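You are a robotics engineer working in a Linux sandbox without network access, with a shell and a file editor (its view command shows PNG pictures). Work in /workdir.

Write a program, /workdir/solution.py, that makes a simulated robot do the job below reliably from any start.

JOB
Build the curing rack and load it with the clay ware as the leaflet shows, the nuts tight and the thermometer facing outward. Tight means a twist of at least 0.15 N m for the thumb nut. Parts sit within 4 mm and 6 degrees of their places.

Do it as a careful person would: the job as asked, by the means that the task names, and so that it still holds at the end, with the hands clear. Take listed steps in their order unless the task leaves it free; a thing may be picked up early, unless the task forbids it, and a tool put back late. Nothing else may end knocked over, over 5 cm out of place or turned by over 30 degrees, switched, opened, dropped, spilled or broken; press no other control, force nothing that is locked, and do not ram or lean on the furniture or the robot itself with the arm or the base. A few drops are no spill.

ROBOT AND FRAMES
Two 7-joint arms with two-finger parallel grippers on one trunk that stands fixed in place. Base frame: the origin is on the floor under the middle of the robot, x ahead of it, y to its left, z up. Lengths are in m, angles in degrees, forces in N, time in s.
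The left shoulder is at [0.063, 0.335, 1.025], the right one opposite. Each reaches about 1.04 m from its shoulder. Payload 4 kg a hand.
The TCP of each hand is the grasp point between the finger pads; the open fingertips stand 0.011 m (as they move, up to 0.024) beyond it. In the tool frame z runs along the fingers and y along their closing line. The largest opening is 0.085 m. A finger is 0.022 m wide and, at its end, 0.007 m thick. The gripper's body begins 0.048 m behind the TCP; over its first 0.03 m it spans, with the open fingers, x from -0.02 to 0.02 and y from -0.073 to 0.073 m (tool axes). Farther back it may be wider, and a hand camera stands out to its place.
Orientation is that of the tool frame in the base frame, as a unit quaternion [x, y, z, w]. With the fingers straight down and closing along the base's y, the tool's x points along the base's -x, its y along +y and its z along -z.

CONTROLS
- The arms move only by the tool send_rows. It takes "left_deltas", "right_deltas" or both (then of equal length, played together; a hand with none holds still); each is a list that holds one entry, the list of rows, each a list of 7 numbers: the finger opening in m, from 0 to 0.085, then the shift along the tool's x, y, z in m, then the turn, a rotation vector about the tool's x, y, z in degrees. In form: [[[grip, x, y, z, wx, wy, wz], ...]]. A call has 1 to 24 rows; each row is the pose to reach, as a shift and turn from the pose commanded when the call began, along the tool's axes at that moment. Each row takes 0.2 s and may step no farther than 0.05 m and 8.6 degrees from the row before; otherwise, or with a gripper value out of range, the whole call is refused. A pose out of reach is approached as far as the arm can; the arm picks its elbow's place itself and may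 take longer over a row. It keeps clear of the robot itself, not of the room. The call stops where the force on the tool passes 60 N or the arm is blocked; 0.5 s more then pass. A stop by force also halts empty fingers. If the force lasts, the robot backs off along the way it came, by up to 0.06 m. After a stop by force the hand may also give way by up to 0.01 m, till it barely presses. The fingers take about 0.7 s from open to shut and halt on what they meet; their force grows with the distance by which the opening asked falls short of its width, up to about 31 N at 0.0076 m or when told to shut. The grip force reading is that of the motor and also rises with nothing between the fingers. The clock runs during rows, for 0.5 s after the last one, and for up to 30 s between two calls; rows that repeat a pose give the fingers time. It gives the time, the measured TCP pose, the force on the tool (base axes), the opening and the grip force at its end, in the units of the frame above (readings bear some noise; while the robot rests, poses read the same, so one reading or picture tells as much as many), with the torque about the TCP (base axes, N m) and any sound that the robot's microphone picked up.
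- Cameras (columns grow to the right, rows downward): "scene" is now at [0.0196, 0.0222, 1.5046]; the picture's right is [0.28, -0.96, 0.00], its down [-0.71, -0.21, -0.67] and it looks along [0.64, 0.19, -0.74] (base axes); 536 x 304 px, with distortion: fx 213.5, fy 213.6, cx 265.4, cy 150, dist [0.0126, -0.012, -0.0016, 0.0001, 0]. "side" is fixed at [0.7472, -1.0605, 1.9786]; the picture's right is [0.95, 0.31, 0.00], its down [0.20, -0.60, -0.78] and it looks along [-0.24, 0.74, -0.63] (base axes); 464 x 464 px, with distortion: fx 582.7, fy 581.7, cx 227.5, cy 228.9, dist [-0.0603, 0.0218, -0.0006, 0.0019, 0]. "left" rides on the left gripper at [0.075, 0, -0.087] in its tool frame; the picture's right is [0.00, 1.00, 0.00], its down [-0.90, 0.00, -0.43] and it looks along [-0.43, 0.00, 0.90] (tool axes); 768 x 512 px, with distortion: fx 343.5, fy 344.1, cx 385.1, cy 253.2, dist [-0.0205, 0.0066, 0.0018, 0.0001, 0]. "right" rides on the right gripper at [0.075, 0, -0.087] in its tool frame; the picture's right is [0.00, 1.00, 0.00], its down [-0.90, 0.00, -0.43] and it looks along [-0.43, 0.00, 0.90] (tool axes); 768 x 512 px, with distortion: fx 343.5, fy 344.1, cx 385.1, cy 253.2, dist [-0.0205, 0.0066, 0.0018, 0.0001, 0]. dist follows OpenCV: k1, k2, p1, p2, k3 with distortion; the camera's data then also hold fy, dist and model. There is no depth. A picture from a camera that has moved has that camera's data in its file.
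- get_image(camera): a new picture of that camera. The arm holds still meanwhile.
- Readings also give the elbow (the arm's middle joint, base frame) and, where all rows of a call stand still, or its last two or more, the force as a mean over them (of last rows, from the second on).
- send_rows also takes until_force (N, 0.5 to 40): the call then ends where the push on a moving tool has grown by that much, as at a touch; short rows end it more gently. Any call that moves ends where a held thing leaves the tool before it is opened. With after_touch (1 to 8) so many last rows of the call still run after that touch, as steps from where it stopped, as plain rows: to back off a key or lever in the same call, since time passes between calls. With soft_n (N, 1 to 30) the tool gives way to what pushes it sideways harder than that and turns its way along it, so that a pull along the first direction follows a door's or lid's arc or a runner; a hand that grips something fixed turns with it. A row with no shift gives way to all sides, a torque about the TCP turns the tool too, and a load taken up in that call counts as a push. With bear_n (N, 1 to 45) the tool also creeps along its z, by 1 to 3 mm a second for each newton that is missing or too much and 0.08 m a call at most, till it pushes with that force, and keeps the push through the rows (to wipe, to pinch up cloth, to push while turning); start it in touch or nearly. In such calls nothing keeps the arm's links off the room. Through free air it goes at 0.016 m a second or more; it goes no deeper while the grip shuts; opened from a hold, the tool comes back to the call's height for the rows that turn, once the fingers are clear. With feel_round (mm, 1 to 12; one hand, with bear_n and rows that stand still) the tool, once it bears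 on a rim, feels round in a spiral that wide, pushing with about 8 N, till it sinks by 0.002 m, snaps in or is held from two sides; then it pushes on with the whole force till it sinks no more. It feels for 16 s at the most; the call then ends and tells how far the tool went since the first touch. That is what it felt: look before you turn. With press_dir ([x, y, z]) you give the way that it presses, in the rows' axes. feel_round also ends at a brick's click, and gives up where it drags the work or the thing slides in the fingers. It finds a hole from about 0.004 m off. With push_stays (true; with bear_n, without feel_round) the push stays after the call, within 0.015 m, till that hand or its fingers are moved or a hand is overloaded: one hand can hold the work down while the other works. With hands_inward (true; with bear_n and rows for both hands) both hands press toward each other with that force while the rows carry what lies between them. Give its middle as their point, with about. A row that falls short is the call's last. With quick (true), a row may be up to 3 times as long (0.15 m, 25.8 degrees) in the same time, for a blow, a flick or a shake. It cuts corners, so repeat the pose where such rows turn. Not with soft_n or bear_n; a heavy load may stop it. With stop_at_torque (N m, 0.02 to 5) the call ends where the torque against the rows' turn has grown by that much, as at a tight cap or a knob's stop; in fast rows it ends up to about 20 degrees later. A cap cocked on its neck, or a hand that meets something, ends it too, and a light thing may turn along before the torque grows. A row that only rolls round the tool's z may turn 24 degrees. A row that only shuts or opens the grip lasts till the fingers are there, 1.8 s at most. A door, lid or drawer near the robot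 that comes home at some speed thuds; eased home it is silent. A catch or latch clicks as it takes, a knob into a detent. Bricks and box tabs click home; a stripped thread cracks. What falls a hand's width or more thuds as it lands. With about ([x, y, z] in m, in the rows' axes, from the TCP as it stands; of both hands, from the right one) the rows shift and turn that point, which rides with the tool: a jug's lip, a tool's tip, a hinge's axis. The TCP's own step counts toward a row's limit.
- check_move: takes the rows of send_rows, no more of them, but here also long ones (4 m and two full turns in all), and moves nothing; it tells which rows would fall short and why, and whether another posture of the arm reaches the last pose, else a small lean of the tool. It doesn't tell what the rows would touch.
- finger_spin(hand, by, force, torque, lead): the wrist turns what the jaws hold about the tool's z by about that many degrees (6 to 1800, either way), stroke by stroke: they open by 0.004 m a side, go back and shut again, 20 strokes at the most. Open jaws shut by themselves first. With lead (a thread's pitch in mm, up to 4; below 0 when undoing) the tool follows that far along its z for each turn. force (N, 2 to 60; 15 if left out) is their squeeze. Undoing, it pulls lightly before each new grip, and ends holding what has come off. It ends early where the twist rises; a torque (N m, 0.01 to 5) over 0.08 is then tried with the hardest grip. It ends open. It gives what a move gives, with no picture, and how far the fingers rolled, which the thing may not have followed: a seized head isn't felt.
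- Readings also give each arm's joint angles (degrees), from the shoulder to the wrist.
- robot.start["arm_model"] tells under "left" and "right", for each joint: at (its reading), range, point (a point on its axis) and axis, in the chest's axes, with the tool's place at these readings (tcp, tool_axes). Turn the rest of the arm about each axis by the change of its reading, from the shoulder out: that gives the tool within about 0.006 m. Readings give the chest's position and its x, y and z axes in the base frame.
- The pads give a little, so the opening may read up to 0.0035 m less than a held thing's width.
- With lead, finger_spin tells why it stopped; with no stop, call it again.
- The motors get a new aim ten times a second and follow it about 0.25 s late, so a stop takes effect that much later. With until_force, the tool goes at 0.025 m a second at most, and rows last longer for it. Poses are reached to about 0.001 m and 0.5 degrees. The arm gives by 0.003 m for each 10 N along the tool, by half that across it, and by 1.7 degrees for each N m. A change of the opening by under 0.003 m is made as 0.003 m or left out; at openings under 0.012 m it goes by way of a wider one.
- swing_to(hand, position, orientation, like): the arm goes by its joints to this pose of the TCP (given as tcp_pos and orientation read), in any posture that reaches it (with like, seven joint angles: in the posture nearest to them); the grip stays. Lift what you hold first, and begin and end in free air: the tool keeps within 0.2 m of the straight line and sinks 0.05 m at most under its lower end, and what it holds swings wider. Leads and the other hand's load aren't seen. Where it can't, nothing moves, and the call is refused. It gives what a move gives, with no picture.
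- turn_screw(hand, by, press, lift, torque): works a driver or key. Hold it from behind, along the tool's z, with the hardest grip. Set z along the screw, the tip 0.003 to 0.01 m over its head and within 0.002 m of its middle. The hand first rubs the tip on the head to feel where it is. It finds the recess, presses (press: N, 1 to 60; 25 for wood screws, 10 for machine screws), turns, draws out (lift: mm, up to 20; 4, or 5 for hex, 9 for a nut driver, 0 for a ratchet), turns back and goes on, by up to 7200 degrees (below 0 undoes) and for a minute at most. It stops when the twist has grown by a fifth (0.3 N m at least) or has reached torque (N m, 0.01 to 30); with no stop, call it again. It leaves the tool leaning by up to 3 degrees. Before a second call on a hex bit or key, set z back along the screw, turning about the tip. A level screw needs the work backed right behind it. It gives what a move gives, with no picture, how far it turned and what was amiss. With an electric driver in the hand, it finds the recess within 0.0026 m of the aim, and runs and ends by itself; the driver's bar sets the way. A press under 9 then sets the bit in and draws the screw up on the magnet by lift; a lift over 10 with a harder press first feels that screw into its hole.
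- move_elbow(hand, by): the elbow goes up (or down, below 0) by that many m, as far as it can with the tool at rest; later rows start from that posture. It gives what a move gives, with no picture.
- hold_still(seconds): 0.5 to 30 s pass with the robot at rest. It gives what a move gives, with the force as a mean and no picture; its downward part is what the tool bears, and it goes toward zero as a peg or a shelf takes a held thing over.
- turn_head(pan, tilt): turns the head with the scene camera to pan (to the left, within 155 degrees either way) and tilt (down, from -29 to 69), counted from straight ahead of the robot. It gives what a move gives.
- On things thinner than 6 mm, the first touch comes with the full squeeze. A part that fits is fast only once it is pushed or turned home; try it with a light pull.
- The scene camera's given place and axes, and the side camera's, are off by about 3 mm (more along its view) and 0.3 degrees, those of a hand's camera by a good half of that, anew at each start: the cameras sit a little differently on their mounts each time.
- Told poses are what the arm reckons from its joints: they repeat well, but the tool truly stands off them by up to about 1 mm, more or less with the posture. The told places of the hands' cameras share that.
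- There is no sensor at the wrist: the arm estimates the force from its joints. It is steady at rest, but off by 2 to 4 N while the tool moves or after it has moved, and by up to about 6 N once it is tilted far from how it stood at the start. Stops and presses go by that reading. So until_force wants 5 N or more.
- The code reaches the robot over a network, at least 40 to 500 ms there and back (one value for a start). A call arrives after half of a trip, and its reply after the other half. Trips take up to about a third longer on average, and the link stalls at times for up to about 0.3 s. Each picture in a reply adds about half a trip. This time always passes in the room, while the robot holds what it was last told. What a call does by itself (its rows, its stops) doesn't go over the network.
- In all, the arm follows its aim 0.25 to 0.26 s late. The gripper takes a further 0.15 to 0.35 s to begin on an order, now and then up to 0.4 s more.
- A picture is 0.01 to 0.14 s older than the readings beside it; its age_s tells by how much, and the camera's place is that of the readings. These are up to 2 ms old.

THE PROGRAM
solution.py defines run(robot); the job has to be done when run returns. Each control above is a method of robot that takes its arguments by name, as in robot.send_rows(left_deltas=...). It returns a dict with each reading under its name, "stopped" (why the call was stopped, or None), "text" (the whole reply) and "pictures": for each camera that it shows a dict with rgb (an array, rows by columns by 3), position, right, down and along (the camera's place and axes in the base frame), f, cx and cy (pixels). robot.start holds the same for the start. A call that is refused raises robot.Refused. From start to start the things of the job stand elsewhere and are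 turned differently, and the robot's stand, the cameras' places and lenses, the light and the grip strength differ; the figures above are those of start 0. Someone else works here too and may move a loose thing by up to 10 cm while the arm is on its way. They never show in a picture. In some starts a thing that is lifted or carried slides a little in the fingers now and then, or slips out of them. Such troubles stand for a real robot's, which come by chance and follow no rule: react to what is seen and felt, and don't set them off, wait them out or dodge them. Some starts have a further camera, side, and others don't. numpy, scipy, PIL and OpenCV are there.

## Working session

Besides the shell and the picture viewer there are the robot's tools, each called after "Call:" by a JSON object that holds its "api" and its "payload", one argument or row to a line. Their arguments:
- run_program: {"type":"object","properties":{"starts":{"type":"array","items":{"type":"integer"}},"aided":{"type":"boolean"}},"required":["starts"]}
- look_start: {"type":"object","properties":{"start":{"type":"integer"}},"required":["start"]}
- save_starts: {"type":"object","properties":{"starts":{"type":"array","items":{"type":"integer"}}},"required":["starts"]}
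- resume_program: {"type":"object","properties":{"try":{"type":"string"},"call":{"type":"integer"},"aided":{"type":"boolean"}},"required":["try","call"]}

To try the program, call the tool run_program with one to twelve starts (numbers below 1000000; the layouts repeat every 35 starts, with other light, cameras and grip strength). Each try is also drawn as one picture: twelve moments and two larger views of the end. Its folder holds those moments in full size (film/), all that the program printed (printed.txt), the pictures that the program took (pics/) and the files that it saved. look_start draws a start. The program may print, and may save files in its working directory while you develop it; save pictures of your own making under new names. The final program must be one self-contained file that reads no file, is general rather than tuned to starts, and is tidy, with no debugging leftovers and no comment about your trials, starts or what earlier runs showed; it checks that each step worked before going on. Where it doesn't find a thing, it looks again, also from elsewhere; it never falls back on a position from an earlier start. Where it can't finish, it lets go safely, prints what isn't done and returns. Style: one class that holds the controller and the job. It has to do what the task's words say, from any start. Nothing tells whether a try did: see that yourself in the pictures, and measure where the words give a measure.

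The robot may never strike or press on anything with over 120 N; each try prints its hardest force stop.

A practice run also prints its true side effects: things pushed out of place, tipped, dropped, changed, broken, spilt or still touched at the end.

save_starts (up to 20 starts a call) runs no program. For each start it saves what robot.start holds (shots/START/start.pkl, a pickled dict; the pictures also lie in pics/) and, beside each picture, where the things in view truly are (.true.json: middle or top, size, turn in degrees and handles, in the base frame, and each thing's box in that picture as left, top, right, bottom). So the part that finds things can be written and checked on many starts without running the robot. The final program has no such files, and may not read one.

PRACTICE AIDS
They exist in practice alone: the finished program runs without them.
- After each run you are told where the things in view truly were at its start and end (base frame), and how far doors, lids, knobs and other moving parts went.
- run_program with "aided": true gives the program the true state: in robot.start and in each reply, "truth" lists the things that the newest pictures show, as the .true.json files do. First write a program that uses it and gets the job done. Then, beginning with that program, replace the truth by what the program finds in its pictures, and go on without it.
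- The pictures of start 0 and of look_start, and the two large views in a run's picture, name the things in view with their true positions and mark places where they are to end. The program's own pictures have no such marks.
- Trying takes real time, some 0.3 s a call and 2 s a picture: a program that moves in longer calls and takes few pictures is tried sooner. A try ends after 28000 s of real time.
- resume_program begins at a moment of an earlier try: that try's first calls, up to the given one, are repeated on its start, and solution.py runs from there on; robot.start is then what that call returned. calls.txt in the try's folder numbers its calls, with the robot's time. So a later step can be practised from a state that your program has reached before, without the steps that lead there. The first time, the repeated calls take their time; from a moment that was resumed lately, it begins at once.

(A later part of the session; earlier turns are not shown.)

```bash
cd /workdir; ls; wc -l src/*.py dev/*.py; cat mk.sh; cat src/p1.py
```

```text
dev
mk.sh
pics
runs
shots
solution.py
src
src_v1
src_v2
src_v3
src_v4
start0
   264 src/p1.py
   401 src/p2.py
   192 src/p3.py
   661 src/p4.py
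    29 dev/ba.py
    46 dev/base.py
    12 dev/c1.py
    18 dev/c2.py
    57 dev/c3.py
    29 dev/cam.py
    74 dev/dry.py
    68 dev/ds.py
    10 dev/e1.py
    18 dev/e2.py
    20 dev/e3.py
    39 dev/e4.py
    49 dev/ef.py
    39 dev/fcal.py
   112 dev/hooks.py
     9 dev/jt.py
    13 dev/jumps.py
     5 dev/k1.py
    11 dev/k2.py
    11 dev/k3.py
    14 dev/k4.py
   195 dev/lib.py
    19 dev/m1.py
    29 dev/m2.py
    13 dev/m3.py
    35 dev/m4.py
    26 dev/mkres.py
    11 dev/q1.py
    13 dev/q2.py
    25 dev/q3.py
    29 dev/q4.py
    16 dev/res.py
    45 dev/rp.py
     7 dev/sheet.py
     9 dev/show.py
    21 dev/slides.py
     7 dev/t1.py
    11 dev/t2.py
     8 dev/t3.py
    16 dev/t4.py
    11 dev/t5.py
    23 dev/t6.py
    17 dev/t7.py
     5 dev/t8.py
     4 dev/t9.py
     8 dev/truth.py
    13 dev/u1.py
    41 dev/u2.py
    11 dev/u3.py
    24 dev/u4.py
    19 dev/u5.py
    10 dev/u6.py
    17 dev/u7.py
    28 dev/vis.py
     6 dev/w1.py
    10 dev/w2.py
    12 dev/w3.py
    24 dev/w4.py
    21 dev/x1.py
    24 dev/x2.py
    36 dev/x3.py
    29 dev/x4.py
    46 dev/x5.py
  3175 total
#!/bin/bash
cd /workdir; cat src/p1.py src/p2.py src/p3.py src/p4.py > solution.py
for f in "$@"; do cat dev/$f.py >> solution.py; done
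python3 -c "import ast;ast.parse(open('solution.py').read())"
"""Builds the curing rack, loads the clay ware and fits the thermometer.

Every part is described once, by convex solids and drawn edges. That description
serves to find the part in the hand cameras' pictures, to measure it there, and to
keep the hands clear of it. Poses are 4 x 4 matrices, lengths metres, angles degrees.
A part's own frame has its origin in the middle of its foot and z upward.
"""
import itertools
from contextlib import suppress
from functools import lru_cache
from types import SimpleNamespace as Record

import cv2
import numpy as np
from scipy.optimize import least_squares
from scipy.spatial import ConvexHull
from scipy.spatial.transform import Rotation

# ---------------------------------------------------------------------- poses


def shift(x=0.0, y=0.0, z=0.0):
    pose = np.eye(4)
    pose[:3, 3] = x, y, z
    return pose


def turn(x=0.0, y=0.0, z=0.0):
    """The turn by a rotation vector."""
    pose = np.eye(4)
    pose[:3, :3] = cv2.Rodrigues(np.radians([x, y, z], dtype=float))[0]
    return pose


def inverse(pose):
    return np.linalg.inv(pose)


def carry(pose, points):
    """Points of a frame in its parent frame; pose may be a stack of poses."""
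    return np.asarray(points) @ np.swapaxes(pose[..., :3, :3], -1, -2) + pose[..., None, :3, 3]


def rotation_vector(pose):
    return Rotation.from_matrix(pose[:3, :3]).as_rotvec(degrees=True)


def norm(vectors):
    return np.linalg.norm(vectors, axis=-1)


def angle_between(a, b):
    return np.degrees(np.arccos(np.clip(a @ b / (norm(a) * norm(b)), -1, 1)))


def heading(pose):
    return np.degrees(np.arctan2(pose[1, 0], pose[0, 0]))


UP = np.array([0.0, 0.0, 1.0])
DOWN = turn(y=180)

# --------------------------------------------------------------------- shapes


def solid(points, skin=None, edges=(), tint=None):
    """A convex solid. skin holds dense surface points where it is curved."""
    points = np.asarray(points, float)
    planes = np.unique(ConvexHull(points).equations.round(6), axis=0)
    middle = (points.min(0) + points.max(0)) / 2
    return Record(points=points, planes=planes, skin=skin, edges=list(edges), tint=tint,
                  middle=middle, radius=norm(points - middle).max())


def line(a, b, spacing=0.012):
    """Sample points along a straight edge, each with the edge's direction."""
    a, b = np.asarray(a, float), np.asarray(b, float)
    count = int(np.clip(round(2 + norm(b - a) / spacing), 2, 24)) if norm(b - a) > 0.006 else 0
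    along = ((np.arange(count) + 1) / (count + 1))[:, None]
    return np.hstack([a + along * (b - a), np.tile((b - a) / norm(b - a), (count, 1))])


def circle(radius, pose, count=24):
    a = (np.arange(count) + 0.5) * 2 * np.pi / count
    rim, along = np.c_[np.cos(a), np.sin(a), 0 * a], np.c_[-np.sin(a), np.cos(a), 0 * a]
    return np.hstack([carry(pose, radius * rim), along @ pose[:3, :3].T])


def rectangle(length, width, pose, spacing=0.012):
    corners = carry(pose, np.array([[1, 1, 0], [-1, 1, 0], [-1, -1, 0], [1, -1, 0]]) * [length / 2, width / 2, 0])
    return np.vstack([line(corners[i - 1], corners[i], spacing) for i in range(4)])


def box(length, width, height, pose, tint=None):
    """A box that stands on the origin of pose."""
    corners = carry(pose, list(itertools.product((-length / 2, length / 2), (-width / 2, width / 2), (0, height))))
    edges = [rectangle(length, width, pose @ shift(z=height))]
    if height > 0.006:
        edges += [rectangle(length, width, pose)] + [line(corners[i], corners[i + 1]) for i in range(0, 8, 2)]
    return solid(corners, edges=edges, tint=tint)


def lathe(heights, radii, pose=np.eye(4), tint=None):
    """A body of revolution about the z axis of pose."""
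    def rings(count):
        return np.vstack([circle(r, pose @ shift(z=z), count)[:, :3] for z, r in zip(heights, radii)])
    return solid(rings(12), skin=rings(60), tint=tint)


def ring(inner, outer, height, pose):
    wall = lathe((0, height), (outer, outer), pose)
    return solid(wall.points, edges=[circle(r, pose @ shift(z=height)) for r in (inner, outer)])


def socket(inner, outer, height, pose, tint=None):
    tube = box(outer, outer, height, pose, tint)
    tube.edges.append(rectangle(inner, inner, pose @ shift(z=height)))
    return tube


def kind(name, solids, marks=(), symmetry=1, lying=(), holder=None, **more):
    """A kind of part. symmetry counts its like positions about z; lying lists its fallen poses."""
    points = np.vstack([s.points for s in solids])
    middle = (points.min(0) + points.max(0)) / 2
    return Record(name=name, solids=solids, points=points, middle=middle, radius=norm(points - middle).max(),
                  planes=np.vstack([s.planes for s in solids]),
                  first_points=np.cumsum([0] + [len(s.points) for s in solids[:-1]]),
                  first_planes=np.cumsum([0] + [len(s.planes) for s in solids[:-1]]),
                  edges=np.vstack([np.zeros((0, 6))] + [e for s in solids for e in s.edges] + list(marks)),
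                  symmetry=symmetry, spins=[turn(z=360 * i / symmetry) for i in range(symmetry)],
                  lying=[shift(z=-carry(pose, points)[:, 2].min()) @ pose for pose in lying],
                  holder=holder, **more)


# ---------------------------------------------------------------------- parts

COUNTER, BOARD = 0.915, 0.925
FLOOR, PLATE, SHOULDER, STUD, THREAD = 0.004, 0.003, 0.095, 0.0135, 0.0055
CORNERS = [(x, y) for x in (-0.132, 0.132) for y in (-0.063, 0.063)]
RINGS = (-0.084, 0.0, 0.084)
BRASS_SOCKET = shift(-0.042, -0.0579, PLATE)
ROUND = 24
DIAL = shift(z=0.045) @ turn(x=90)
PITCHES = (-90, *range(-40, 41, 10), 90)


def fingertip(opening):
    """How far the fingertips stand beyond the TCP."""
    return np.sqrt(0.0575 ** 2 - (opening / 2 - 0.0055) ** 2) - 0.033


def handling(width, opening, point, depth, pitches, entry, play, hover, spins=(0,), rolls=(0,), spare=0.002):
    """How a part is gripped: across width, at a point depth behind the fingertips, these keeping spare over its foot.

    The hand looks at it from hover above the grip. It first meets its seat entry above its final height, and
    has to be brought there to within play."""
    grips = [shift(*point) @ turn(z=spin) @ turn(x=roll) @ turn(y=pitch) @ DOWN @ shift(z=depth - fingertip(width))
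             for spin in spins for roll in rolls for pitch in pitches]
    return dict(width=width, opening=opening, grips=grips, entry=entry, play=play, hover=hover, spare=spare)


POST_HOLDER = kind("holder", [socket(0.0152, 0.0232, 0.02, np.eye(4))])
STEM_HOLDER = kind("holder", [socket(0.0112, 0.0192, 0.014, np.eye(4))])
PAN = kind(
    "pan",
    [box(0.3, 0.165, FLOOR, np.eye(4), "blue")]
    + [socket(0.0145, 0.0207, 0.0235, shift(x, y, FLOOR)) for x, y in CORNERS]
    + [ring(0.0282, 0.032, 0.005, shift(x, 0, FLOOR)) for x in RINGS]
    + [solid(box(0.3, 0.002, 0.0134, shift(y=y)).points) for y in (-0.0815, 0.0815)]
    + [solid(box(0.002, 0.165, 0.0134, shift(x=x)).points) for x in (-0.149, 0.149)],
    [rectangle(0.3 - wall, 0.165 - wall, shift(z=0.0134)) for wall in (0, 0.006)], symmetry=2)
POT = kind(
    "pot",
    [lathe((0, .006, .015, .025, .033, .0575, .0605), (.0228, .0267, .0311, .0352, .0348, .0289, .0266), tint="dark")],
    symmetry=ROUND, lying=[turn(y=95), turn(y=180)],
    **handling(0.071, 0.085, 0.028 * UP, 0.012, PITCHES, entry=0.005, play=0.0015, hover=0.06))
BEAKER = kind(
    "beaker",
    [lathe((0, .006, .015, .025, .035, .045, .0515), (.0176, .0202, .0234, .0254, .0263, .0266, .0257), tint="dark")],
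    symmetry=ROUND, lying=[turn(y=85), turn(y=180)],
    **handling(0.0525, 0.07, 0.04 * UP, 0.016, PITCHES, entry=0.005, play=0.0015, hover=0.055))
POST = kind(
    "post",
    [box(0.0138, 0.0138, SHOULDER, np.eye(4)),
     lathe((0, STUD - .003, STUD - .001, STUD), (.0029, .0029, .0022, .0005), shift(z=SHOULDER)),
     solid(box(0.013, 0.013, 0.002, shift(z=SHOULDER - 0.002)).points, tint="steel")],
    [rectangle(0.0138, 0.0138, np.eye(4), 0.002)],
    symmetry=4, lying=[turn(y=90)], holder=POST_HOLDER,
    **handling(0.014, 0.04, 0.06 * UP, 0.012, PITCHES, entry=0.024, play=0.0005, hover=0.075))
DECK = kind(
    "deck",
    [box(0.3003, 0.165, PLATE, np.eye(4)), socket(0.0106, 0.0166, 0.0156, BRASS_SOCKET, "brass")]
    + [ring(0.0224, 0.026, 0.005, shift(x, 0, PLATE)) for x in RINGS]
    + [box(0.17, 0.002, 0.0146, shift(0, y, PLATE)) for y in (-0.0813, 0.0813)]
    + [box(0.003, 0.0435, 0.0288, shift(x, 0, PLATE)) for x in (-0.1485, 0.1485)],
    [circle(0.0044, shift(x, y, PLATE), 12) for x, y in CORNERS]
    + [circle(0.0038, shift(x, y, PLATE), 10) for x in (-0.042, 0.042) for y in (0.022, 0.05)],
    **handling(0.0327, 0.043, (-0.04, -0.066, PLATE), 0, (0, 20, -20), entry=STUD, play=0.0007, hover=0.07,
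               spins=(0, 180), spare=PLATE + 0.0005))
NUT = kind(
    "nut",
    [lathe((0.004, 0.0149), (0.0126, 0.0126), tint="brass"), solid(lathe((0, 0.004), (0.007, 0.007)).points)],
    [circle(0.0126, shift(z=0.0149)), circle(0.0032, shift(z=0.0149), 12)],
    symmetry=ROUND, lying=[turn(y=90), turn(y=180)],
    **handling(0.0256, 0.038, 0.009 * UP, 0.006, (0, 15, -15, 25, -25), entry=0.0045, play=0.0007, hover=0.055, spare=0.003))
THERMOMETER = kind(
    "thermometer",
    [lathe((-0.007, 0.007), (0.0217, 0.0217), DIAL, "steel"), box(0.01, 0.01, 0.024, np.eye(4))],
    [circle(r, DIAL @ shift(z=z)) for r, z in ((0.0217, 0.007), (0.0217, -0.007), (0.0195, 0.007))],
    lying=[turn(x=90), turn(x=-90)], holder=STEM_HOLDER,
    **handling(0.044, 0.06, 0.045 * UP, 0.012, PITCHES, entry=0.0156, play=0.0005, hover=0.055,
               spins=(90, -90), rolls=(0, 20, -20)))
SHEET = shift(z=0.002) @ turn(y=-60) @ shift(x=0.15)
LEAFLET = kind(
    "leaflet",
    [solid(list(itertools.product((0, 0.2), (-0.21, 0.21), (0,))) + [(0.15, y, 0.26) for y in (-0.21, 0.21)])],
    [rectangle(0.3, 0.42, SHEET)])


def thing(kind_of, pose, base=None):
    """A part at a pose; base is the part that it is fitted into."""
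    return Record(kind=kind_of, pose=pose, base=base)


def moved(parts, motion):
    return [thing(part.kind, motion @ part.pose) for part in parts]


def middle_of(part):
    return carry(part.pose, part.kind.middle)[0]


def is_fallen(part):
    return part.pose[2, 2] < 0.8


# ----------------------------------------------------------------------- hand

CAMERA = shift(0.075, 0, -0.0872) @ turn(y=-25.512) @ turn(z=90)


@lru_cache(maxsize=None)
def hand_kind(millimetres):
    """The fingers and the palm at an opening, in the tool frame."""
    y, z = millimetres / 2000, fingertip(millimetres / 1000)
    sections = [(0.011, [(y, z), (y + .0068, z), (y + .0135, z - .018), (y + .0135, z - .0375), (y, z - .0375)]),
                (0.0135, [(y + .002, z - .04), (y + .0135, z - .025), (y + .032, z - .049), (y + .026, z - .058)]),
                (0.0195, [(y + .002, z - .042), (y + .011, z - .039), (y + .03, z - .052), (.066, -.09), (.006, -.078)])]
    solids = [solid([(x, side * b, c) for x in (-half, half) for b, c in section])
              for half, section in sections for side in (-1, 1)]
    solids.append(solid(box(0.04, 0.06, 0.03, shift(z=-0.083)).points))
    return kind("hand", solids)


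WRIST = kind("wrist", [lathe((-.33, -.15, -.11, -.085), (.05, .047, .04, .036)),
                       box(0.03, 0.05, 0.06, shift(-0.055, 0, -0.16)), box(0.06, 0.05, 0.09, shift(0.078, 0, -0.17))])
FINGER_EDGES = [  # of one open finger, in mm, with the darker side always the same; and their sample counts
    ((10.5, -48.42, 8.62), (10.49, -41.86, 8.52), 3), ((6.85, -42.48, 11.41), (-5.52, -42.43, 11.34), 4),
    ((-11.22, -42.65, 6.84), (-11.43, -42.75, -24.49), 8), ((10.65, -44.2, -24.6), (10.45, -44.33, 6.98), 8),
    ((10.64, -49.29, 0.62), (10.66, -49.16, 7.67), 3), ((10.38, -48.7, -25.36), (10.45, -44.31, -25.25), 3),
    ((11.79, -33.41, -43.1), (11.8, -24.2, -53.85), 8), ((17.06, -13.19, -51.99), (17.09, -7.06, -52.01), 5),
    ((18.3, -6.22, -52.91), (15.72, -0.6, -52.94), 4)]
```

```bash
cd /workdir; cat src/p2.py
```

```text
# ------------------------------------------------------------------- pictures


def make_view(picture, opening=None, mount=np.eye(4)):
    """A picture, undistorted, with its projection; for a hand's camera also the hand at this opening."""
    told = shift(*picture["position"])
    told[:3, :3] = Rotation.from_matrix(np.array([picture["right"], picture["down"], picture["along"]]).T).as_matrix()
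    lens = np.array([[picture["f"], 0, picture["cx"]], [0, picture.get("fy", picture["f"]), picture["cy"]], [0, 0, 1]])
    rgb = np.ascontiguousarray(picture["rgb"][..., :3], np.float32)
    maps = cv2.initUndistortRectifyMap(lens, np.array(picture.get("dist", [0] * 5), float), None, lens,
                                       rgb.shape[1::-1], cv2.CV_32FC1)
    rgb = cv2.GaussianBlur(cv2.remap(rgb, *maps, cv2.INTER_CUBIC, borderMode=cv2.BORDER_REPLICATE), (0, 0), 0.7)
    view = Record(rgb=np.maximum(rgb, 0), lens=lens, projection=lens @ inverse(told @ mount)[:3],
                  eye=(told @ mount)[:3, 3], tool=told @ inverse(CAMERA), maps={})
    view.dx, view.dy = (cv2.Sobel(view.rgb, -1, i, 1 - i, scale=0.125) for i in (1, 0))
    view.hand = [] if opening is None else [thing(hand_kind(round(opening * 1000)), view.tool)]
    view.clear = uncovered(view, view.hand)
    return view


def project(view, points):
    image = points @ view.projection[:, :3].T + view.projection[:, 3]
    return image[..., :2] / np.maximum(image[..., 2:], 0.005)


def sample(image, pixels):
    """Values of an image at a two-dimensional array of pixels; zero outside it."""
    return cv2.remap(image, np.clip(pixels, -9, 9999).astype(np.float32), None, cv2.INTER_LINEAR)


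def uncovered(view, parts):
    """The mask of the pixels that none of the parts covers."""
    mask = np.zeros(view.rgb.shape[:2], np.uint8)
    mask[4:-4, 4:-4] = 1
    for part in parts:
        for piece in part.kind.solids:
            outline = cv2.convexHull(project(view, carry(part.pose, piece.points)).clip(-9999, 9999).astype(np.int32))
            cv2.fillConvexPoly(mask, outline, 0)
            cv2.polylines(mask, [outline], True, 0, 9)
    return mask


def camera_mount(views):
    """How a hand's camera sits off its told place, from the edges of the open fingers."""
    edges = np.vstack([np.c_[np.linspace(a, b, 49)[np.linspace(1, 47, n).round().astype(int)],
                             np.tile(np.subtract(b, a), (n, 1))] for a, b, n in FINGER_EDGES]) / 1000
    edges = np.vstack([edges, edges * [1, -1, 1, -1, 1, -1]])
    spread = np.array([0.001, 0.001, 0.002, 0.09, 0.09, 0.09, 0.3])

    def mount(x):
        return shift(*x[:3]) @ turn(*x[3:6])

    def pixels(x, ahead=0.0):
        image = carry(inverse(CAMERA @ mount(x)), edges[:, :3] + ahead * edges[:, 3:]) @ views[0].lens.T
        return image[:, :2] / image[:, 2:]

    def rises(view, x, steps):
        places = pixels(x)[:, None] + steps[:, None] * normals[:, None]
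        return sample(view.dx, places).mean(2) * normals[:, :1] + sample(view.dy, places).mean(2) * normals[:, 1:]

    x, rows = np.zeros(7), np.arange(len(edges))
    normals = (pixels(x, 0.01) - pixels(x))[:, ::-1] * [1, -1]
    normals /= norm(normals)[:, None]
    slopes = np.stack([((pixels(1e-4 * way) - pixels(x)) * normals).sum(1) / 1e-4 for way in np.eye(7)[:3]])
    profiles = np.mean([rises(view, x, np.arange(-40, 40.1, 0.5)).clip(0, 10) for view in views], 0)
    grid = np.array(list(itertools.product(*[np.arange(-r, r + 0.1, 0.4) / 1000 for r in (5, 5, 8)])))
    x[:3] = grid[profiles[rows, (2 * (grid @ slopes + 40)).round().astype(int).clip(0, 160)].sum(1).argmax()]
    for reach in (2.5, 1.5):
        steps, start = np.arange(-reach - 0.5, reach + 0.6, 0.5), pixels(x)
        profiles = np.array([rises(view, x, steps) for view in views])
        best = profiles[..., 1:-1].argmax(2) + 1
        a, b, c = (np.take_along_axis(profiles, best[..., None] + i, 2)[..., 0] for i in (-1, 0, 1))
        offsets, sure = steps[best] + 0.25 * (a - c) / np.minimum(a - 2 * b + c, -1e-6), (b > 2.5) & (b >= a) & (b >= c)
        x = least_squares(lambda y: np.r_[(((pixels(y) - start) * normals).sum(1) + y[6] - offsets)[sure],
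                                          np.tile(0.1 * y / spread, 40 * len(views))],
                          x, loss="cauchy", f_scale=0.4, x_scale=spread).x
    return mount(x)


def hidden(eye, points, part, margin=0.0):
    """Which points the part, grown by the margin, hides from the eye."""
    def nearby(body):
        along = np.clip(((body.middle - local) * sight).sum(1) / (sight * sight).sum(1), 0, 1)
        return np.flatnonzero(norm(local + along[:, None] * sight - body.middle) < body.radius + abs(margin))

    back = inverse(part.pose)
    local = carry(back, points)
    sight = carry(back, eye) - local
    near, found = nearby(part.kind), np.zeros(len(points), bool)
    if len(near):
        normals, offsets = part.kind.planes[:, :3].T, part.kind.planes[:, 3] - margin
        rate = sight[near] @ normals + 1e-12
        cross = -(local[near] @ normals + offsets) / rate
        enter = np.maximum.reduceat(np.where(rate < 0, cross, 0), part.kind.first_planes, 1).clip(0)
        found[near] = (enter < np.minimum.reduceat(np.where(rate > 0, cross, 1), part.kind.first_planes, 1)).any(1)
    return found


def silhouette(view, points, count):
    """Evenly spaced points of the outline of a convex cloud, each with the outline's direction."""
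    pixels = project(view, points).astype(np.float32)
    order = cv2.convexHull(pixels, returnPoints=False)[:, 0]
    order = np.r_[order, order[0]]
    length = np.r_[0, np.cumsum(norm(np.diff(pixels[order], axis=0)))]
    count = int(np.clip(min(length[-1] / 4, norm(np.diff(points[order], axis=0)).sum() / 0.0025), 8, count))
    steps = ((np.arange(count) + 0.5) * length[-1] / count + [[0], [-1.5], [1.5]]) % (length[-1] + 1e-6)
    here, before, after = np.stack([np.interp(steps, length, points[order, i]) for i in range(3)], 2)
    return np.hstack([here, (after - before) / (norm(after - before)[:, None] + 1e-12)])


def visible_edges(view, parts, others=None):
    """Points on the parts' edges that the camera sees, and the edges' normals in the picture.

    With others given, what these, the hand and the picture's border hide is left out as well."""
    edges = []
    for part in parts:
        edges.append(np.hstack([carry(part.pose, part.kind.edges[:, :3]), part.kind.edges[:, 3:] @ part.pose[:3, :3].T]))
        edges += [silhouette(view, carry(part.pose, piece.skin), 64) for piece in part.kind.solids if piece.skin is not None]
    edges = np.vstack(edges)
    points = edges[:, :3]
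    pixels = project(view, points)
    along = project(view, points + 1e-4 * edges[:, 3:]) - pixels
    seen = norm(along) > 0.02 * 1e-4 * view.lens[0, 0] / norm(points - view.eye)
    blockers = [(part, -0.0005) for part in parts]
    if others is not None:
        seen &= ((pixels > 5) & (pixels < np.array(view.rgb.shape[1::-1]) - 6)).all(1)
        blockers += [(part, 0.001) for part in view.hand + others]
    for part, margin in blockers:
        if seen.any():
            seen[seen] = ~hidden(view.eye, points[seen], part, margin)
    along = along[seen] / norm(along[seen])[:, None]
    return points[seen], np.c_[along[:, 1], -along[:, 0]]


def nearest_edges(view, points, normals, reach):
    """For each point, how many pixels along its normal the best picture edge lies, and its strength."""
    steps = np.arange(-reach - 0.5, reach + 0.6, 0.5)
    pixels = project(view, points)[:, None] + steps[:, None] * normals[:, None]
    dx, dy = sample(view.dx, pixels), sample(view.dy, pixels)
    nx, ny = normals[:, 0, None, None], normals[:, 1, None, None]
    across, aside = norm(dx * nx + dy * ny), norm(dy * nx - dx * ny)
    inner = across[:, 1:-1]
    peak = (inner >= across[:, 2:]) & (inner > across[:, :-2]) & (aside[:, 1:-1] < 0.6 * inner)
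    merit = peak * np.sqrt(inner) * np.exp(-(steps[1:-1] / reach) ** 2)
    rows, best = np.arange(len(points)), merit.argmax(1) + 1
    a, b, c = (across[rows, best + i] for i in (-1, 0, 1))
    return steps[best] + 0.25 * (a - c) / np.minimum(a - 2 * b + c, -1e-6), b * peak.any(1)


def fit(views, parts, others, freedom, reaches=(5, 3, 2, 2), pivot=None, focus=1.0, start=np.eye(4)):
    """Moves the parts as one body onto the pictures' edges, beginning with the motion start.

    freedom is the likely size of the shift along and the turn about each axis of the pivot; edges farther from
    it than focus count less. Returns the motion, its quality (0 to about 2) and the share of edges in view."""
    def equations(view, reach):
        points, normals = visible_edges(view, moved(parts, motion), others)
        if len(points) < 8:
            return np.zeros((0, 8))
        offsets, strength = nearest_edges(view, points, normals, reach)
        pixels, arms = project(view, points), points - centre
        ways = [pivot[:3, i] for i in range(3)] + [np.cross(pivot[:3, i], arms) for i in range(3)]
        slopes = np.stack([((project(view, points + 1e-5 * way) - pixels) * normals).sum(1) for way in ways], 1)
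        return np.c_[slopes * scale / 1e-5, offsets, np.minimum(strength / 8, 1) / (1 + (norm(arms) / focus) ** 2)]

    def rating(view):
        group = moved(parts, motion)
        points, normals = visible_edges(view, group, others)
        if len(points) < 8:
            return 0.0, 0.0
        offsets, strength = nearest_edges(view, points, normals, 2)
        match = np.mean(np.minimum(strength / 4, 1) * (abs(offsets) < 1.2))
        likeness = scan(view, group[0], points, normals, np.zeros((1, 3)), 1.5)[0]
        return match + likeness, len(points) / max(len(visible_edges(view, group)[0]), 1)

    pivot = shift(*carry(start, middle_of(parts[0]))[0]) if pivot is None else pivot
    scale = np.r_[freedom[:3], np.radians(freedom[3:])]
    total, motion = np.zeros(6), start
    for reach in reaches:
        centre = carry(motion @ inverse(start), pivot[:3, 3])
        rows = np.vstack([equations(view, reach) for view in views])
        if not len(rows):
            break
        slopes, offsets, trust, step = rows[:, :6], rows[:, 6], rows[:, 7], np.zeros(6)
        for spread in (reach, reach / 2, reach / 4, reach / 4):
            weights = trust / (1 + ((offsets - slopes @ step) / spread) ** 2)
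            step = np.linalg.solve(slopes.T @ (slopes * weights[:, None]) + np.eye(6), slopes.T @ (weights * offsets) - total)
        total += step
        motion = pivot @ shift(*(total * scale)[:3]) @ turn(*np.degrees(total * scale)[3:]) @ inverse(pivot) @ start
    quality, share = np.mean([rating(view) for view in views], 0)
    return Record(motion=motion, quality=quality, share=share)


def best_of(results):
    return max(results, key=lambda result: result.quality)


def direction_map(view, blur):
    """Edge directions as doubled angles, so that texture averages out; and where the view is clear."""
    if blur not in view.maps:
        xx, yy, xy = ((a * b) @ np.ones(3, np.float32) for a, b in
                      ((view.dx, view.dx), (view.dy, view.dy), (view.dx, view.dy)))
        weight = view.clear / (xx + yy + 30)
        layers = cv2.merge([(xx - yy) * weight, 2 * xy * weight, view.clear.astype(np.float32)])
        view.maps[blur] = cv2.GaussianBlur(layers, (0, 0), blur)
    return view.maps[blur]


def tint_map(view, tint):
    """How well each pixel has the tint (0 to 1) against the picture's usual colour; and where the view is clear."""
    if tint not in view.maps:
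        logs = np.log(view.rgb + 6)
        red, green, blue = cv2.split(logs - np.median(logs[::4, ::4][view.clear[::4, ::4] > 0], axis=0).astype(np.float32))
        value = {"dark": (-0.5 - green) / 0.5,
                 "blue": (blue - red - 0.45) / 0.3,
                 "brass": (green - blue - 0.3) / 0.3,
                 "steel": np.minimum((blue - red + 0.15) / 0.4, (green + 0.8) / 0.3)}[tint]
        view.maps[tint] = cv2.merge([np.clip(value, 0, 1) * view.clear, view.clear.astype(np.float32)])
    return view.maps[tint]


def scan(view, part, points, normals, offsets, blur):
    """How well the picture shows these edges, and the part's tint within its outline, at each of the offsets."""
    moves = (view.projection[:, :3] @ offsets.T).astype(np.float32)[:, None]

    def values(image, places):
        u, v, w = (view.projection[:, :3] @ places.T + view.projection[:, 3:]).astype(np.float32)[..., None] + moves
        w = 1 / np.maximum(w, 0.02)
        return cv2.remap(image, u * w, v * w, cv2.INTER_LINEAR)

    found, (nx, ny) = values(direction_map(view, blur), points), normals.T.astype(np.float32)
    score = (nx * nx - ny * ny) @ found[..., 0] + 2 * nx * ny @ found[..., 1]
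    score /= np.maximum(found[..., 2].sum(0), 0.6 * len(points))
    for piece in part.kind.solids:
        if piece.tint:
            middle = carry(part.pose, piece.middle)
            spokes = silhouette(view, carry(part.pose, piece.points), 12)[:, :3] - middle
            for weight, length in ((0.6, 0.7), (-0.6, 1.15 + 0.004 / norm(spokes)[:, None])):
                tinted, clear = values(tint_map(view, piece.tint), middle + length * spokes).sum(0).T
                score += weight * tinted / np.maximum(clear, 0.4 * len(spokes))
    return score


def sightings(view, parts, guesses, half, count, blur, others=None, mask=None):
    """The most promising motions of the parts within half a square's side of each of the guessed ones.

    What the others hide is left out. With a mask, only places count where the part's middle falls on it."""
    part = parts[0]
    stride = 1.5 * blur * max(view.eye[2] - carry(guesses[0], middle_of(part))[0, 2], 0.08) / view.lens[0, 0]
    steps = np.linspace(-half, half, 1 + 2 * int(np.ceil(half / stride)))
    offsets = np.stack(np.meshgrid(steps, steps, 0), -1).reshape(-1, 3)
    peaks = []
    for guess in guesses:
        group, scores = moved(parts, guess), np.zeros(len(offsets), np.float32)
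        usable = scores == 0 if mask is None else sample(mask, project(view, middle_of(group[0]) + offsets)[None])[0] > 0
        points, normals = visible_edges(view, group, others) if usable.any() else ((), ())
        if len(points):
            few = np.linspace(0, len(points) - 1, min(len(points), 50 if mask is not None else 400)).astype(int)
            scores[usable] = scan(view, group[0], points[few], normals[few], offsets[usable], blur)
            scores *= scores == cv2.dilate(scores.reshape(len(steps), -1), np.ones((5, 5))).ravel()
            peaks += [(scores[i], shift(*offsets[i]) @ guess) for i in np.argsort(-scores)[:3] if scores[i] > 0]
    kept = []
    for _, motion in sorted(peaks, key=lambda peak: -peak[0]):
        points = carry(motion @ part.pose, part.kind.points)
        if all(norm(points - other).max() > 3 * stride for _, other in kept):
            kept.append((motion, points))
            if len(kept) == count:
                break
    return [motion for motion, _ in kept]


def is_large(part):
    return part.kind.radius > 0.1


def yaw_step(part):
    """How finely the part's turn about the upright has to be searched; zero where it can't be seen."""
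    if part.kind.symmetry == ROUND and abs(part.pose[2, 2]) > 0.8:
        return 0.0
    return 4.0 if is_large(part) else 15.0


def locate(view, parts, others, half=0.01, sweep=0.0, start=np.eye(4)):
    """Finds parts that lie within half of where start puts them, turned about the upright by no more than sweep."""
    def search(start, half, step, count, blur, reaches):
        seen = visible_edges(view, moved(parts, start), others)[0]
        pivot = shift(*np.vstack([seen, carry(start, middle_of(parts[0]))]).mean(0))
        guesses = [pivot @ turn(z=i * step) @ inverse(pivot) @ start for i in range(-count, count + 1)]
        results = [fit([view], parts, others, [0.004, 0.004, 0.0007, 0, 0, step], reaches, pivot, start=guess)
                   for guess in [start] + sightings(view, parts, guesses, half, 4, blur, others)]
        return max(results, key=lambda one: one.quality - 0.3 * norm((one.motion @ inverse(start) @ pivot - pivot)[:3, 3]) / half)

    step = yaw_step(parts[0])
    count = int(sweep / step) if step else 0
    if not is_large(parts[0]):
        return search(start, half, step, count, 1.5, (4, 3, 2))
    return search(search(start, half, step, count, 4.0, (6, 4, 3, 2)).motion, 0.007, 1.0, 3, 1.0, (3, 2, 2))


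def find(views, parts, known, number, backdrop=()):
    """Searches the views for like groups of parts, given as one rests at the origin. Returns rated motions.

    Places are left out where known things are seen, except those of the backdrop's kinds."""
    part, large = parts[0], is_large(parts[0])
    period = 360 / part.kind.symmetry if abs(part.pose[2, 2]) > 0.8 else 360
    yaws = np.arange(0, period, yaw_step(part) * (1 if large else 1.5)) if yaw_step(part) else [0]
    half = 0.5 if large else 0.05
    tiles = [(0.5, 0.1)] if large else list(itertools.product(np.arange(0.25, 0.9, 0.1), np.arange(-0.6, 0.8, 0.1)))
    rough = []
    for view in views:
        mask = uncovered(view, view.hand + [other for other in known if all(other.kind is not one for one in backdrop)])
        shown = [tile for tile in tiles if large or mask_meets(view, mask, middle_of(part) + (*tile, 0), half)]
        guesses = [shift(*tile) @ turn(z=yaw) for tile in shown for yaw in yaws]
        for guess in sightings(view, parts, guesses, half, 4 if large else 10, 4.0 if large else 1.5, mask=mask) if shown else []:
            result = fit([view], parts, known, [0.004, 0.004, 0, 0, 0, yaw_step(part)], (6, 4, 2) if large else (3, 2), start=guess)
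            rough.append((result.quality * min(2 * result.share, 1), result.motion))
    rated = []
    for _, guess in apart(rough, part, 0.01)[:2 * number + 3]:
        results = [locate(view, parts, known, 0.008, min(period / 2, 8 if large else 45), guess) for view in views
                   if mask_meets(view, view.clear, carry(guess, middle_of(part))[0], 0)]
        results = [result for result in results if result.share > 0.5]
        if results:
            rated.append((sum(result.quality for result in results) / (len(results) + 0.2), best_of(results).motion))
    return apart(rated, part, part.kind.radius * 0.6)


def find_leaflet(scene, views):
    """The leaflet's stand as the head sees it, measured more closely where a hand's view shows enough of it."""
    leaflet = [thing(LEAFLET, shift(z=COUNTER))]
    guesses = [shift(0.6, 0.1) @ turn(z=yaw) for yaw in range(-20, 21, 4)]
    motion = best_of(locate(scene, leaflet, [], 0.03, 4, guess)
                     for guess in sightings(scene, leaflet, guesses, 0.3, 8, 4.0)).motion
    for view in views:
        result = fit([view], leaflet, [], [0.008, 0.008, 0, 0, 0, 1.5], (12, 8, 4, 2), start=motion)
        if result.share > 0.2 and result.quality > 1.2:
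            motion = result.motion
    return moved(leaflet, motion)


def mask_meets(view, mask, middle, half):
    """Whether some of a level square around the middle falls on the mask."""
    points = middle + np.array(list(itertools.product((-half, 0, half), (-half, 0, half), (0,))))
    return sample(mask, project(view, points)[None]).any()


def apart(rated, part, distance):
    """The rated motions, best first, without those that put the part near a better one."""
    kept = []
    for rating, motion in sorted(rated, key=lambda pair: -pair[0]):
        if all(norm(carry(motion - other, middle_of(part)))[0] > distance for _, other in kept):
            kept.append((rating, motion))
    return kept


def stood_up(part):
    """The part turned upright about its middle."""
    return thing(part.kind, shift(*middle_of(part)) @ turn(z=heading(part.pose)) @ shift(*-part.kind.middle))


def at_rest(views, parts, others, levels):
    """Measures parts that rest near their poses: upright on one of the levels, else aslant or fallen."""
    part, view, sweep = parts[0], views[-1], yaw_step(parts[0])
    sight, upright = middle_of(part) - view.eye, stood_up(part).pose
    starts = [np.eye(4)] if is_fallen(part) else \
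        [shift(*(sight * (level - upright[2, 3]) / sight[2])) @ upright @ inverse(part.pose) for level in levels]
    results = [locate(view, parts, others, 0.012, sweep, start) for start in starts]
    if len(views) > 1:
        results = [fit(views, parts, others, [0.002, 0.002, 0.0007, 0, 0, sweep / 4], start=one.motion) for one in results]
    best = best_of(results)
    if is_fallen(part) or not part.kind.holder:
        free = best_of(fit(views, parts, others, [0.004, 0.004, 0.008, 8, 8, sweep], (6, 5, 4, 3, 2, 2), start=start)
                       for start in (best.motion, np.eye(4)))
        lean = np.radians(angle_between((free.motion @ part.pose)[:3, 2], UP)) * part.kind.radius
        if lean > (0.004 if is_large(part) else 0.007) and free.quality > best.quality + 0.05:
            return free
    return best


def dial_side(view, part):
    """1 if the thermometer's face lies as its pose says, -1 if on the other side, 0 if the view can't tell."""
    def grey(radius):
        return sample(view.rgb, project(view, circle(radius, disc)[:, :3])[None])[0].mean(1)

    eye = carry(inverse(part.pose @ DIAL), view.eye)[0]
    disc = part.pose @ DIAL @ shift(z=0.007 * np.sign(eye[2]))
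    if norm(eye) > 0.3 or abs(eye[2]) < 0.45 * norm(eye) or not sample(view.clear, project(view, disc[None, None, :3, 3])).all():
        return 0
    hub = min(grey(radius).min() for radius in (0.0005, 0.0015, 0.0025)) < 0.85 * np.median(grey(0.007))
    return int(np.sign(eye[2])) * (1 if hub else -1)


def in_hand(view, part):
    """Measures a held part, which may have slid from the pose in which it was taken. Returns the motion."""
    def merit(result):
        return result.quality - min(25 * norm(carry(result.motion - np.eye(4), carry(part.pose, part.kind.points))).max(), 0.3)

    pivot = view.tool @ shift(z=fingertip(part.kind.width) - 0.01)
    firm = fit([view], [part], [], [0.0006, 0.0004, 0.0006, 0.3, 0.7, 0.3], (4, 3, 2, 2), pivot)
    slips = itertools.product((0, 0.003, 0.006, 0.01), (0, -3, 3) if is_large(part) else (0, -4, 4, -9, 9, -15, 15))
    loose = max((fit([view], [part], [], [0.002, 0.0004, 0.002, 0.5, 3, 1], (8, 5, 3, 2, 2), pivot,
                     start=shift(z=-drop) @ pivot @ turn(y=pitch) @ inverse(pivot)) for drop, pitch in slips), key=merit)
    return (loose if is_large(part) or merit(loose) > merit(firm) + 0.16 else firm).motion
```

```bash
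cd /workdir; cat src/p3.py
```

```text
# ----------------------------------------------------------------------- arms

SIDES = {"left": 1, "right": -1}
REACH, UPPER_ARM, FOREARM, BEND = 0.722, 0.4208, 0.3143, 112


def wrist_of(hand, tool):
    """The way from the shoulder to the wrist."""
    return tool[:3, 3] - 0.3095 * tool[:3, 2] - (0.06, 0.33 * SIDES[hand], 1.025)


def bearing(vector):
    return np.degrees(np.arctan2(vector[1], vector[0]))


def joint_angles(hand, tool):
    """The arm's joint angles for a tool pose, with the elbow up."""
    wrist, side = wrist_of(hand, tool), SIDES[hand]
    elbow = np.arccos(np.clip((wrist @ wrist - UPPER_ARM ** 2 - FOREARM ** 2) / (2 * UPPER_ARM * FOREARM), -1, 1))
    lean = np.arccos(wrist[2] / norm(wrist)) - np.arctan2(FOREARM * np.sin(elbow), UPPER_ARM + FOREARM * np.cos(elbow))
    rest = (turn(z=bearing(wrist)) @ turn(y=np.degrees(lean + elbow))).T @ tool
    return np.degrees([-side * np.radians(bearing(wrist)), lean, 0, elbow, side * np.arctan2(rest[1, 2], rest[0, 2]),
                       np.arccos(np.clip(rest[2, 2], -1, 1)), side * np.arctan2(-rest[2, 1], rest[2, 0])])


def strain(hand, tool):
    """How awkward a tool pose is for the arm; infinite where it is out of range."""
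    span, tilt = norm(wrist_of(hand, tool)), angle_between(tool[:3, 2], -UP)
    if not 0.36 < span < REACH or tilt > 62:
        return np.inf
    bend, roll = np.abs(joint_angles(hand, tool)[5:])
    if bend > BEND or roll > 160:
        return np.inf
    return (max(span - 0.64, 0) / 0.08) ** 2 + (roll / 160) ** 4 + (tilt / 45) ** 2


def within_reach(hand, tool):
    """The pose, drawn level toward the shoulder as far as the arm's length and the wrist's bend demand."""
    for _ in range(20):
        wrist = wrist_of(hand, tool)
        excess = max(norm(wrist) - REACH - 0.004, 0.0015 * (joint_angles(hand, tool)[5] - BEND - 1.5))
        if excess < 0.0005:
            break
        tool = shift(*(-excess * wrist[:2] / norm(wrist[:2]))) @ tool
    return tool


def tilt_and_yaw(hand, tool):
    """Splits a tool's turn into a tilt and a yaw that is counted within the last joint's range."""
    axis = np.cross(-UP, tool[:3, 2])
    tilt = axis / (norm(axis) + 1e-12) * angle_between(-UP, tool[:3, 2])
    ahead = bearing(wrist_of(hand, tool))
    return np.r_[tilt, ahead + (heading(turn(*-tilt) @ tool @ DOWN) - ahead) % 360]


def glide(hand, start, goal, stride=0.03):
    """Poses along a straight way on which the last joint stays within its range."""
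    a, b = (np.r_[pose[:3, 3], tilt_and_yaw(hand, pose)] for pose in (start, goal))
    count = int(np.ceil(max(norm(b[:3] - a[:3]) / stride, norm(b[3:] - a[3:]) / 6.5, 1)))
    return [shift(*p[:3]) @ turn(*p[3:6]) @ turn(z=p[6]) @ DOWN for p in np.linspace(a, b, count + 1)[1:]]


def gap(a, b):
    """A lower bound of the distance between two parts."""
    def beyond(one, other):
        points = carry(inverse(other.pose) @ one.pose, one.kind.points)
        heights = np.minimum.reduceat(points @ other.kind.planes[:, :3].T + other.kind.planes[:, 3], one.kind.first_points)
        return np.maximum.reduceat(heights, other.kind.first_planes, 1)

    rough = norm(middle_of(a) - middle_of(b)) - a.kind.radius - b.kind.radius
    return rough if rough > 0.02 else np.maximum(beyond(a, b), beyond(b, a).T).min()


def clearance(body, obstacles):
    return min([1.0] + [gap(a, b) for a in body for b in obstacles])


def lowest(part):
    return carry(part.pose, part.kind.points)[:, 2].min()


def hand_body(opening):
    return [thing(hand_kind(round(opening * 1000)), np.eye(4)), thing(WRIST, np.eye(4))]


def crowding(tool, kind_of, obstacles, least=0.0015):
    """How tight the hand stands among the obstacles around a part of this kind; infinite if it would touch."""
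    body = moved(hand_body(kind_of.opening), tool)
    room = min(clearance(body[:1], obstacles), clearance(body[1:], obstacles) - 0.006, lowest(body[1]) - BOARD - 0.02)
    return np.inf if room < least else (max(0.01 - room, 0) / 0.008) ** 2


def blindness(tool, spot, radius, obstacles):
    """How much of the near side of a level circle around the spot the obstacles hide from the hand's camera."""
    eye = (tool @ CAMERA)[:3, 3]
    points = spot + radius * np.array([turn(z=bearing(eye - spot) + angle)[:3, 0] for angle in (-50, 0, 50)])
    return np.any([hidden(eye, points, other) for other in obstacles], 0).mean()


def easiest(hand, tools, kind_of, spot, obstacles):
    """The cost and the index of the best of these tool poses for taking or leaving a part at the spot."""
    strains = [max(strain(hand, tool), strain(hand, shift(z=kind_of.hover) @ tool)) for tool in tools]
    best = (np.inf, 0)
    for i in np.argsort(strains):
        if strains[i] >= best[0]:
            break
        cost = strains[i] + crowding(tools[i], kind_of, obstacles)
        if cost < best[0]:
            best = min(best, (cost + 1.5 * blindness(tools[i], spot + kind_of.entry * UP + 0.002 * UP, kind_of.width / 2, obstacles), i))
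    return best


def grasp_on(part, grip):
    """The tool pose of a grip on the part, raised so that the fingertips clear what the part rests on."""
    tool = part.pose @ grip
    fingers = thing(hand_kind(round(part.kind.width * 1000)), tool)
    floor = part.pose[2, 3] if part.pose[2, 2] > 0.99 else lowest(part)
    return shift(z=max(floor + part.kind.spare - lowest(fingers), 0)) @ tool


def plan_strokes(hand, nut_pose, grip, obstacles):
    """The best clockwise stroke of the hand about an upright nut: its cost, its first yaw and its length."""
    yaws = np.arange(0, -360, -10)
    tools = [nut_pose @ turn(z=yaw) @ grip for yaw in yaws]
    costs = [strain(hand, tool) for tool in tools]
    costs = 2 * [cost if cost == np.inf else cost + crowding(tool, NUT, obstacles) for cost, tool in zip(costs, tools)]
    slanted = angle_between(grip[:3, 2], -UP) > 4
    return min((max(costs[i:i + steps + 1]) + 90 / steps - 5 + 3 * slanted, yaws[i], 10 * steps)
               for i in range(36) for steps in range(9, 19))


def plan_release(hand, kind_of, grip, goal, obstacles, onto_stud=False):
    """The cost of leaving a part in this grip at the goal, and the best of its like positions there."""
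    if onto_stud:
        cost, yaw, _ = plan_strokes(hand, goal @ shift(z=-THREAD), grip, obstacles)
        return cost, turn(z=yaw)
    cost, i = easiest(hand, [goal @ spin @ grip for spin in kind_of.spins], kind_of, goal[:3, 3], obstacles)
    return cost, kind_of.spins[i]


def route(hand, start, goal, body, obstacles):
    """Poses from start to goal: up, across at the lowest height that is clear, and down."""
    def at(pose, height, back):
        return shift(-back, 0, height - pose[2, 3]) @ pose

    floor = max(start[2, 3], goal[2, 3])
    choices = [(height, back) for height in np.arange(floor, max(floor + 0.01, 1.26), 0.015) for back in (0, 0.08, 0.16)]
    best = (-np.inf, [])
    for height, back in sorted(choices, key=lambda choice: choice[0] + choice[1] / 2):
        corners = [start, at(start, height, 0), at(start, height, back), at(goal, height, back), at(goal, height, 0), goal]
        legs = [glide(hand, a, b) for a, b in zip(corners, corners[1:]) if not np.allclose(a, b)]
        path, room = [], 1.0
        for pose in itertools.chain(*legs):
            path.append(within_reach(hand, pose))
            if min(norm(path[-1][:2, 3] - end[:2, 3]) + norm(rotation_vector(inverse(end) @ pose)) / 100
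                   for end in (start, goal)) > 0.004:
                room = min(room, clearance(moved(body, path[-1]), obstacles), 1.0 if norm(wrist_of(hand, pose)) > 0.33 else -1.0)
            if room <= best[0]:
                break
        if room > best[0]:
            best = (room, path)
        if room > 0.012:
            break
    return best[1]


def overlook(x, y, height=1.33):
    """The tool pose whose camera looks straight down from here."""
    return shift(x, y, height) @ turn(z=-90) @ turn(x=180) @ inverse(CAMERA)


def viewpoints(hand, part):
    """Tool poses all around a part, from which the hand's camera sees it closely."""
    middle, distance = middle_of(part), 0.07 + min(part.kind.radius, 0.1)
    outward = bearing(wrist_of(hand, shift(*middle) @ DOWN))
    return [shift(*middle) @ turn(z=outward) @ turn(y=-lean) @ turn(z=yaw) @ shift(z=distance) @ DOWN
            for lean in (0, 20, 40) for yaw in range(0, 360, 20)]


def aloft(hand, tool):
    """The pose raised above everything on the counter."""
    return within_reach(hand, shift(z=max(1.2 - tool[2, 3], 0)) @ tool)


def parking(hand):
    return shift(0.45, 0.6 * SIDES[hand], 1.2) @ turn(z=180 + 35 * SIDES[hand]) @ DOWN


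def place_of(seat):
    return seat.host.pose @ seat.offset
```

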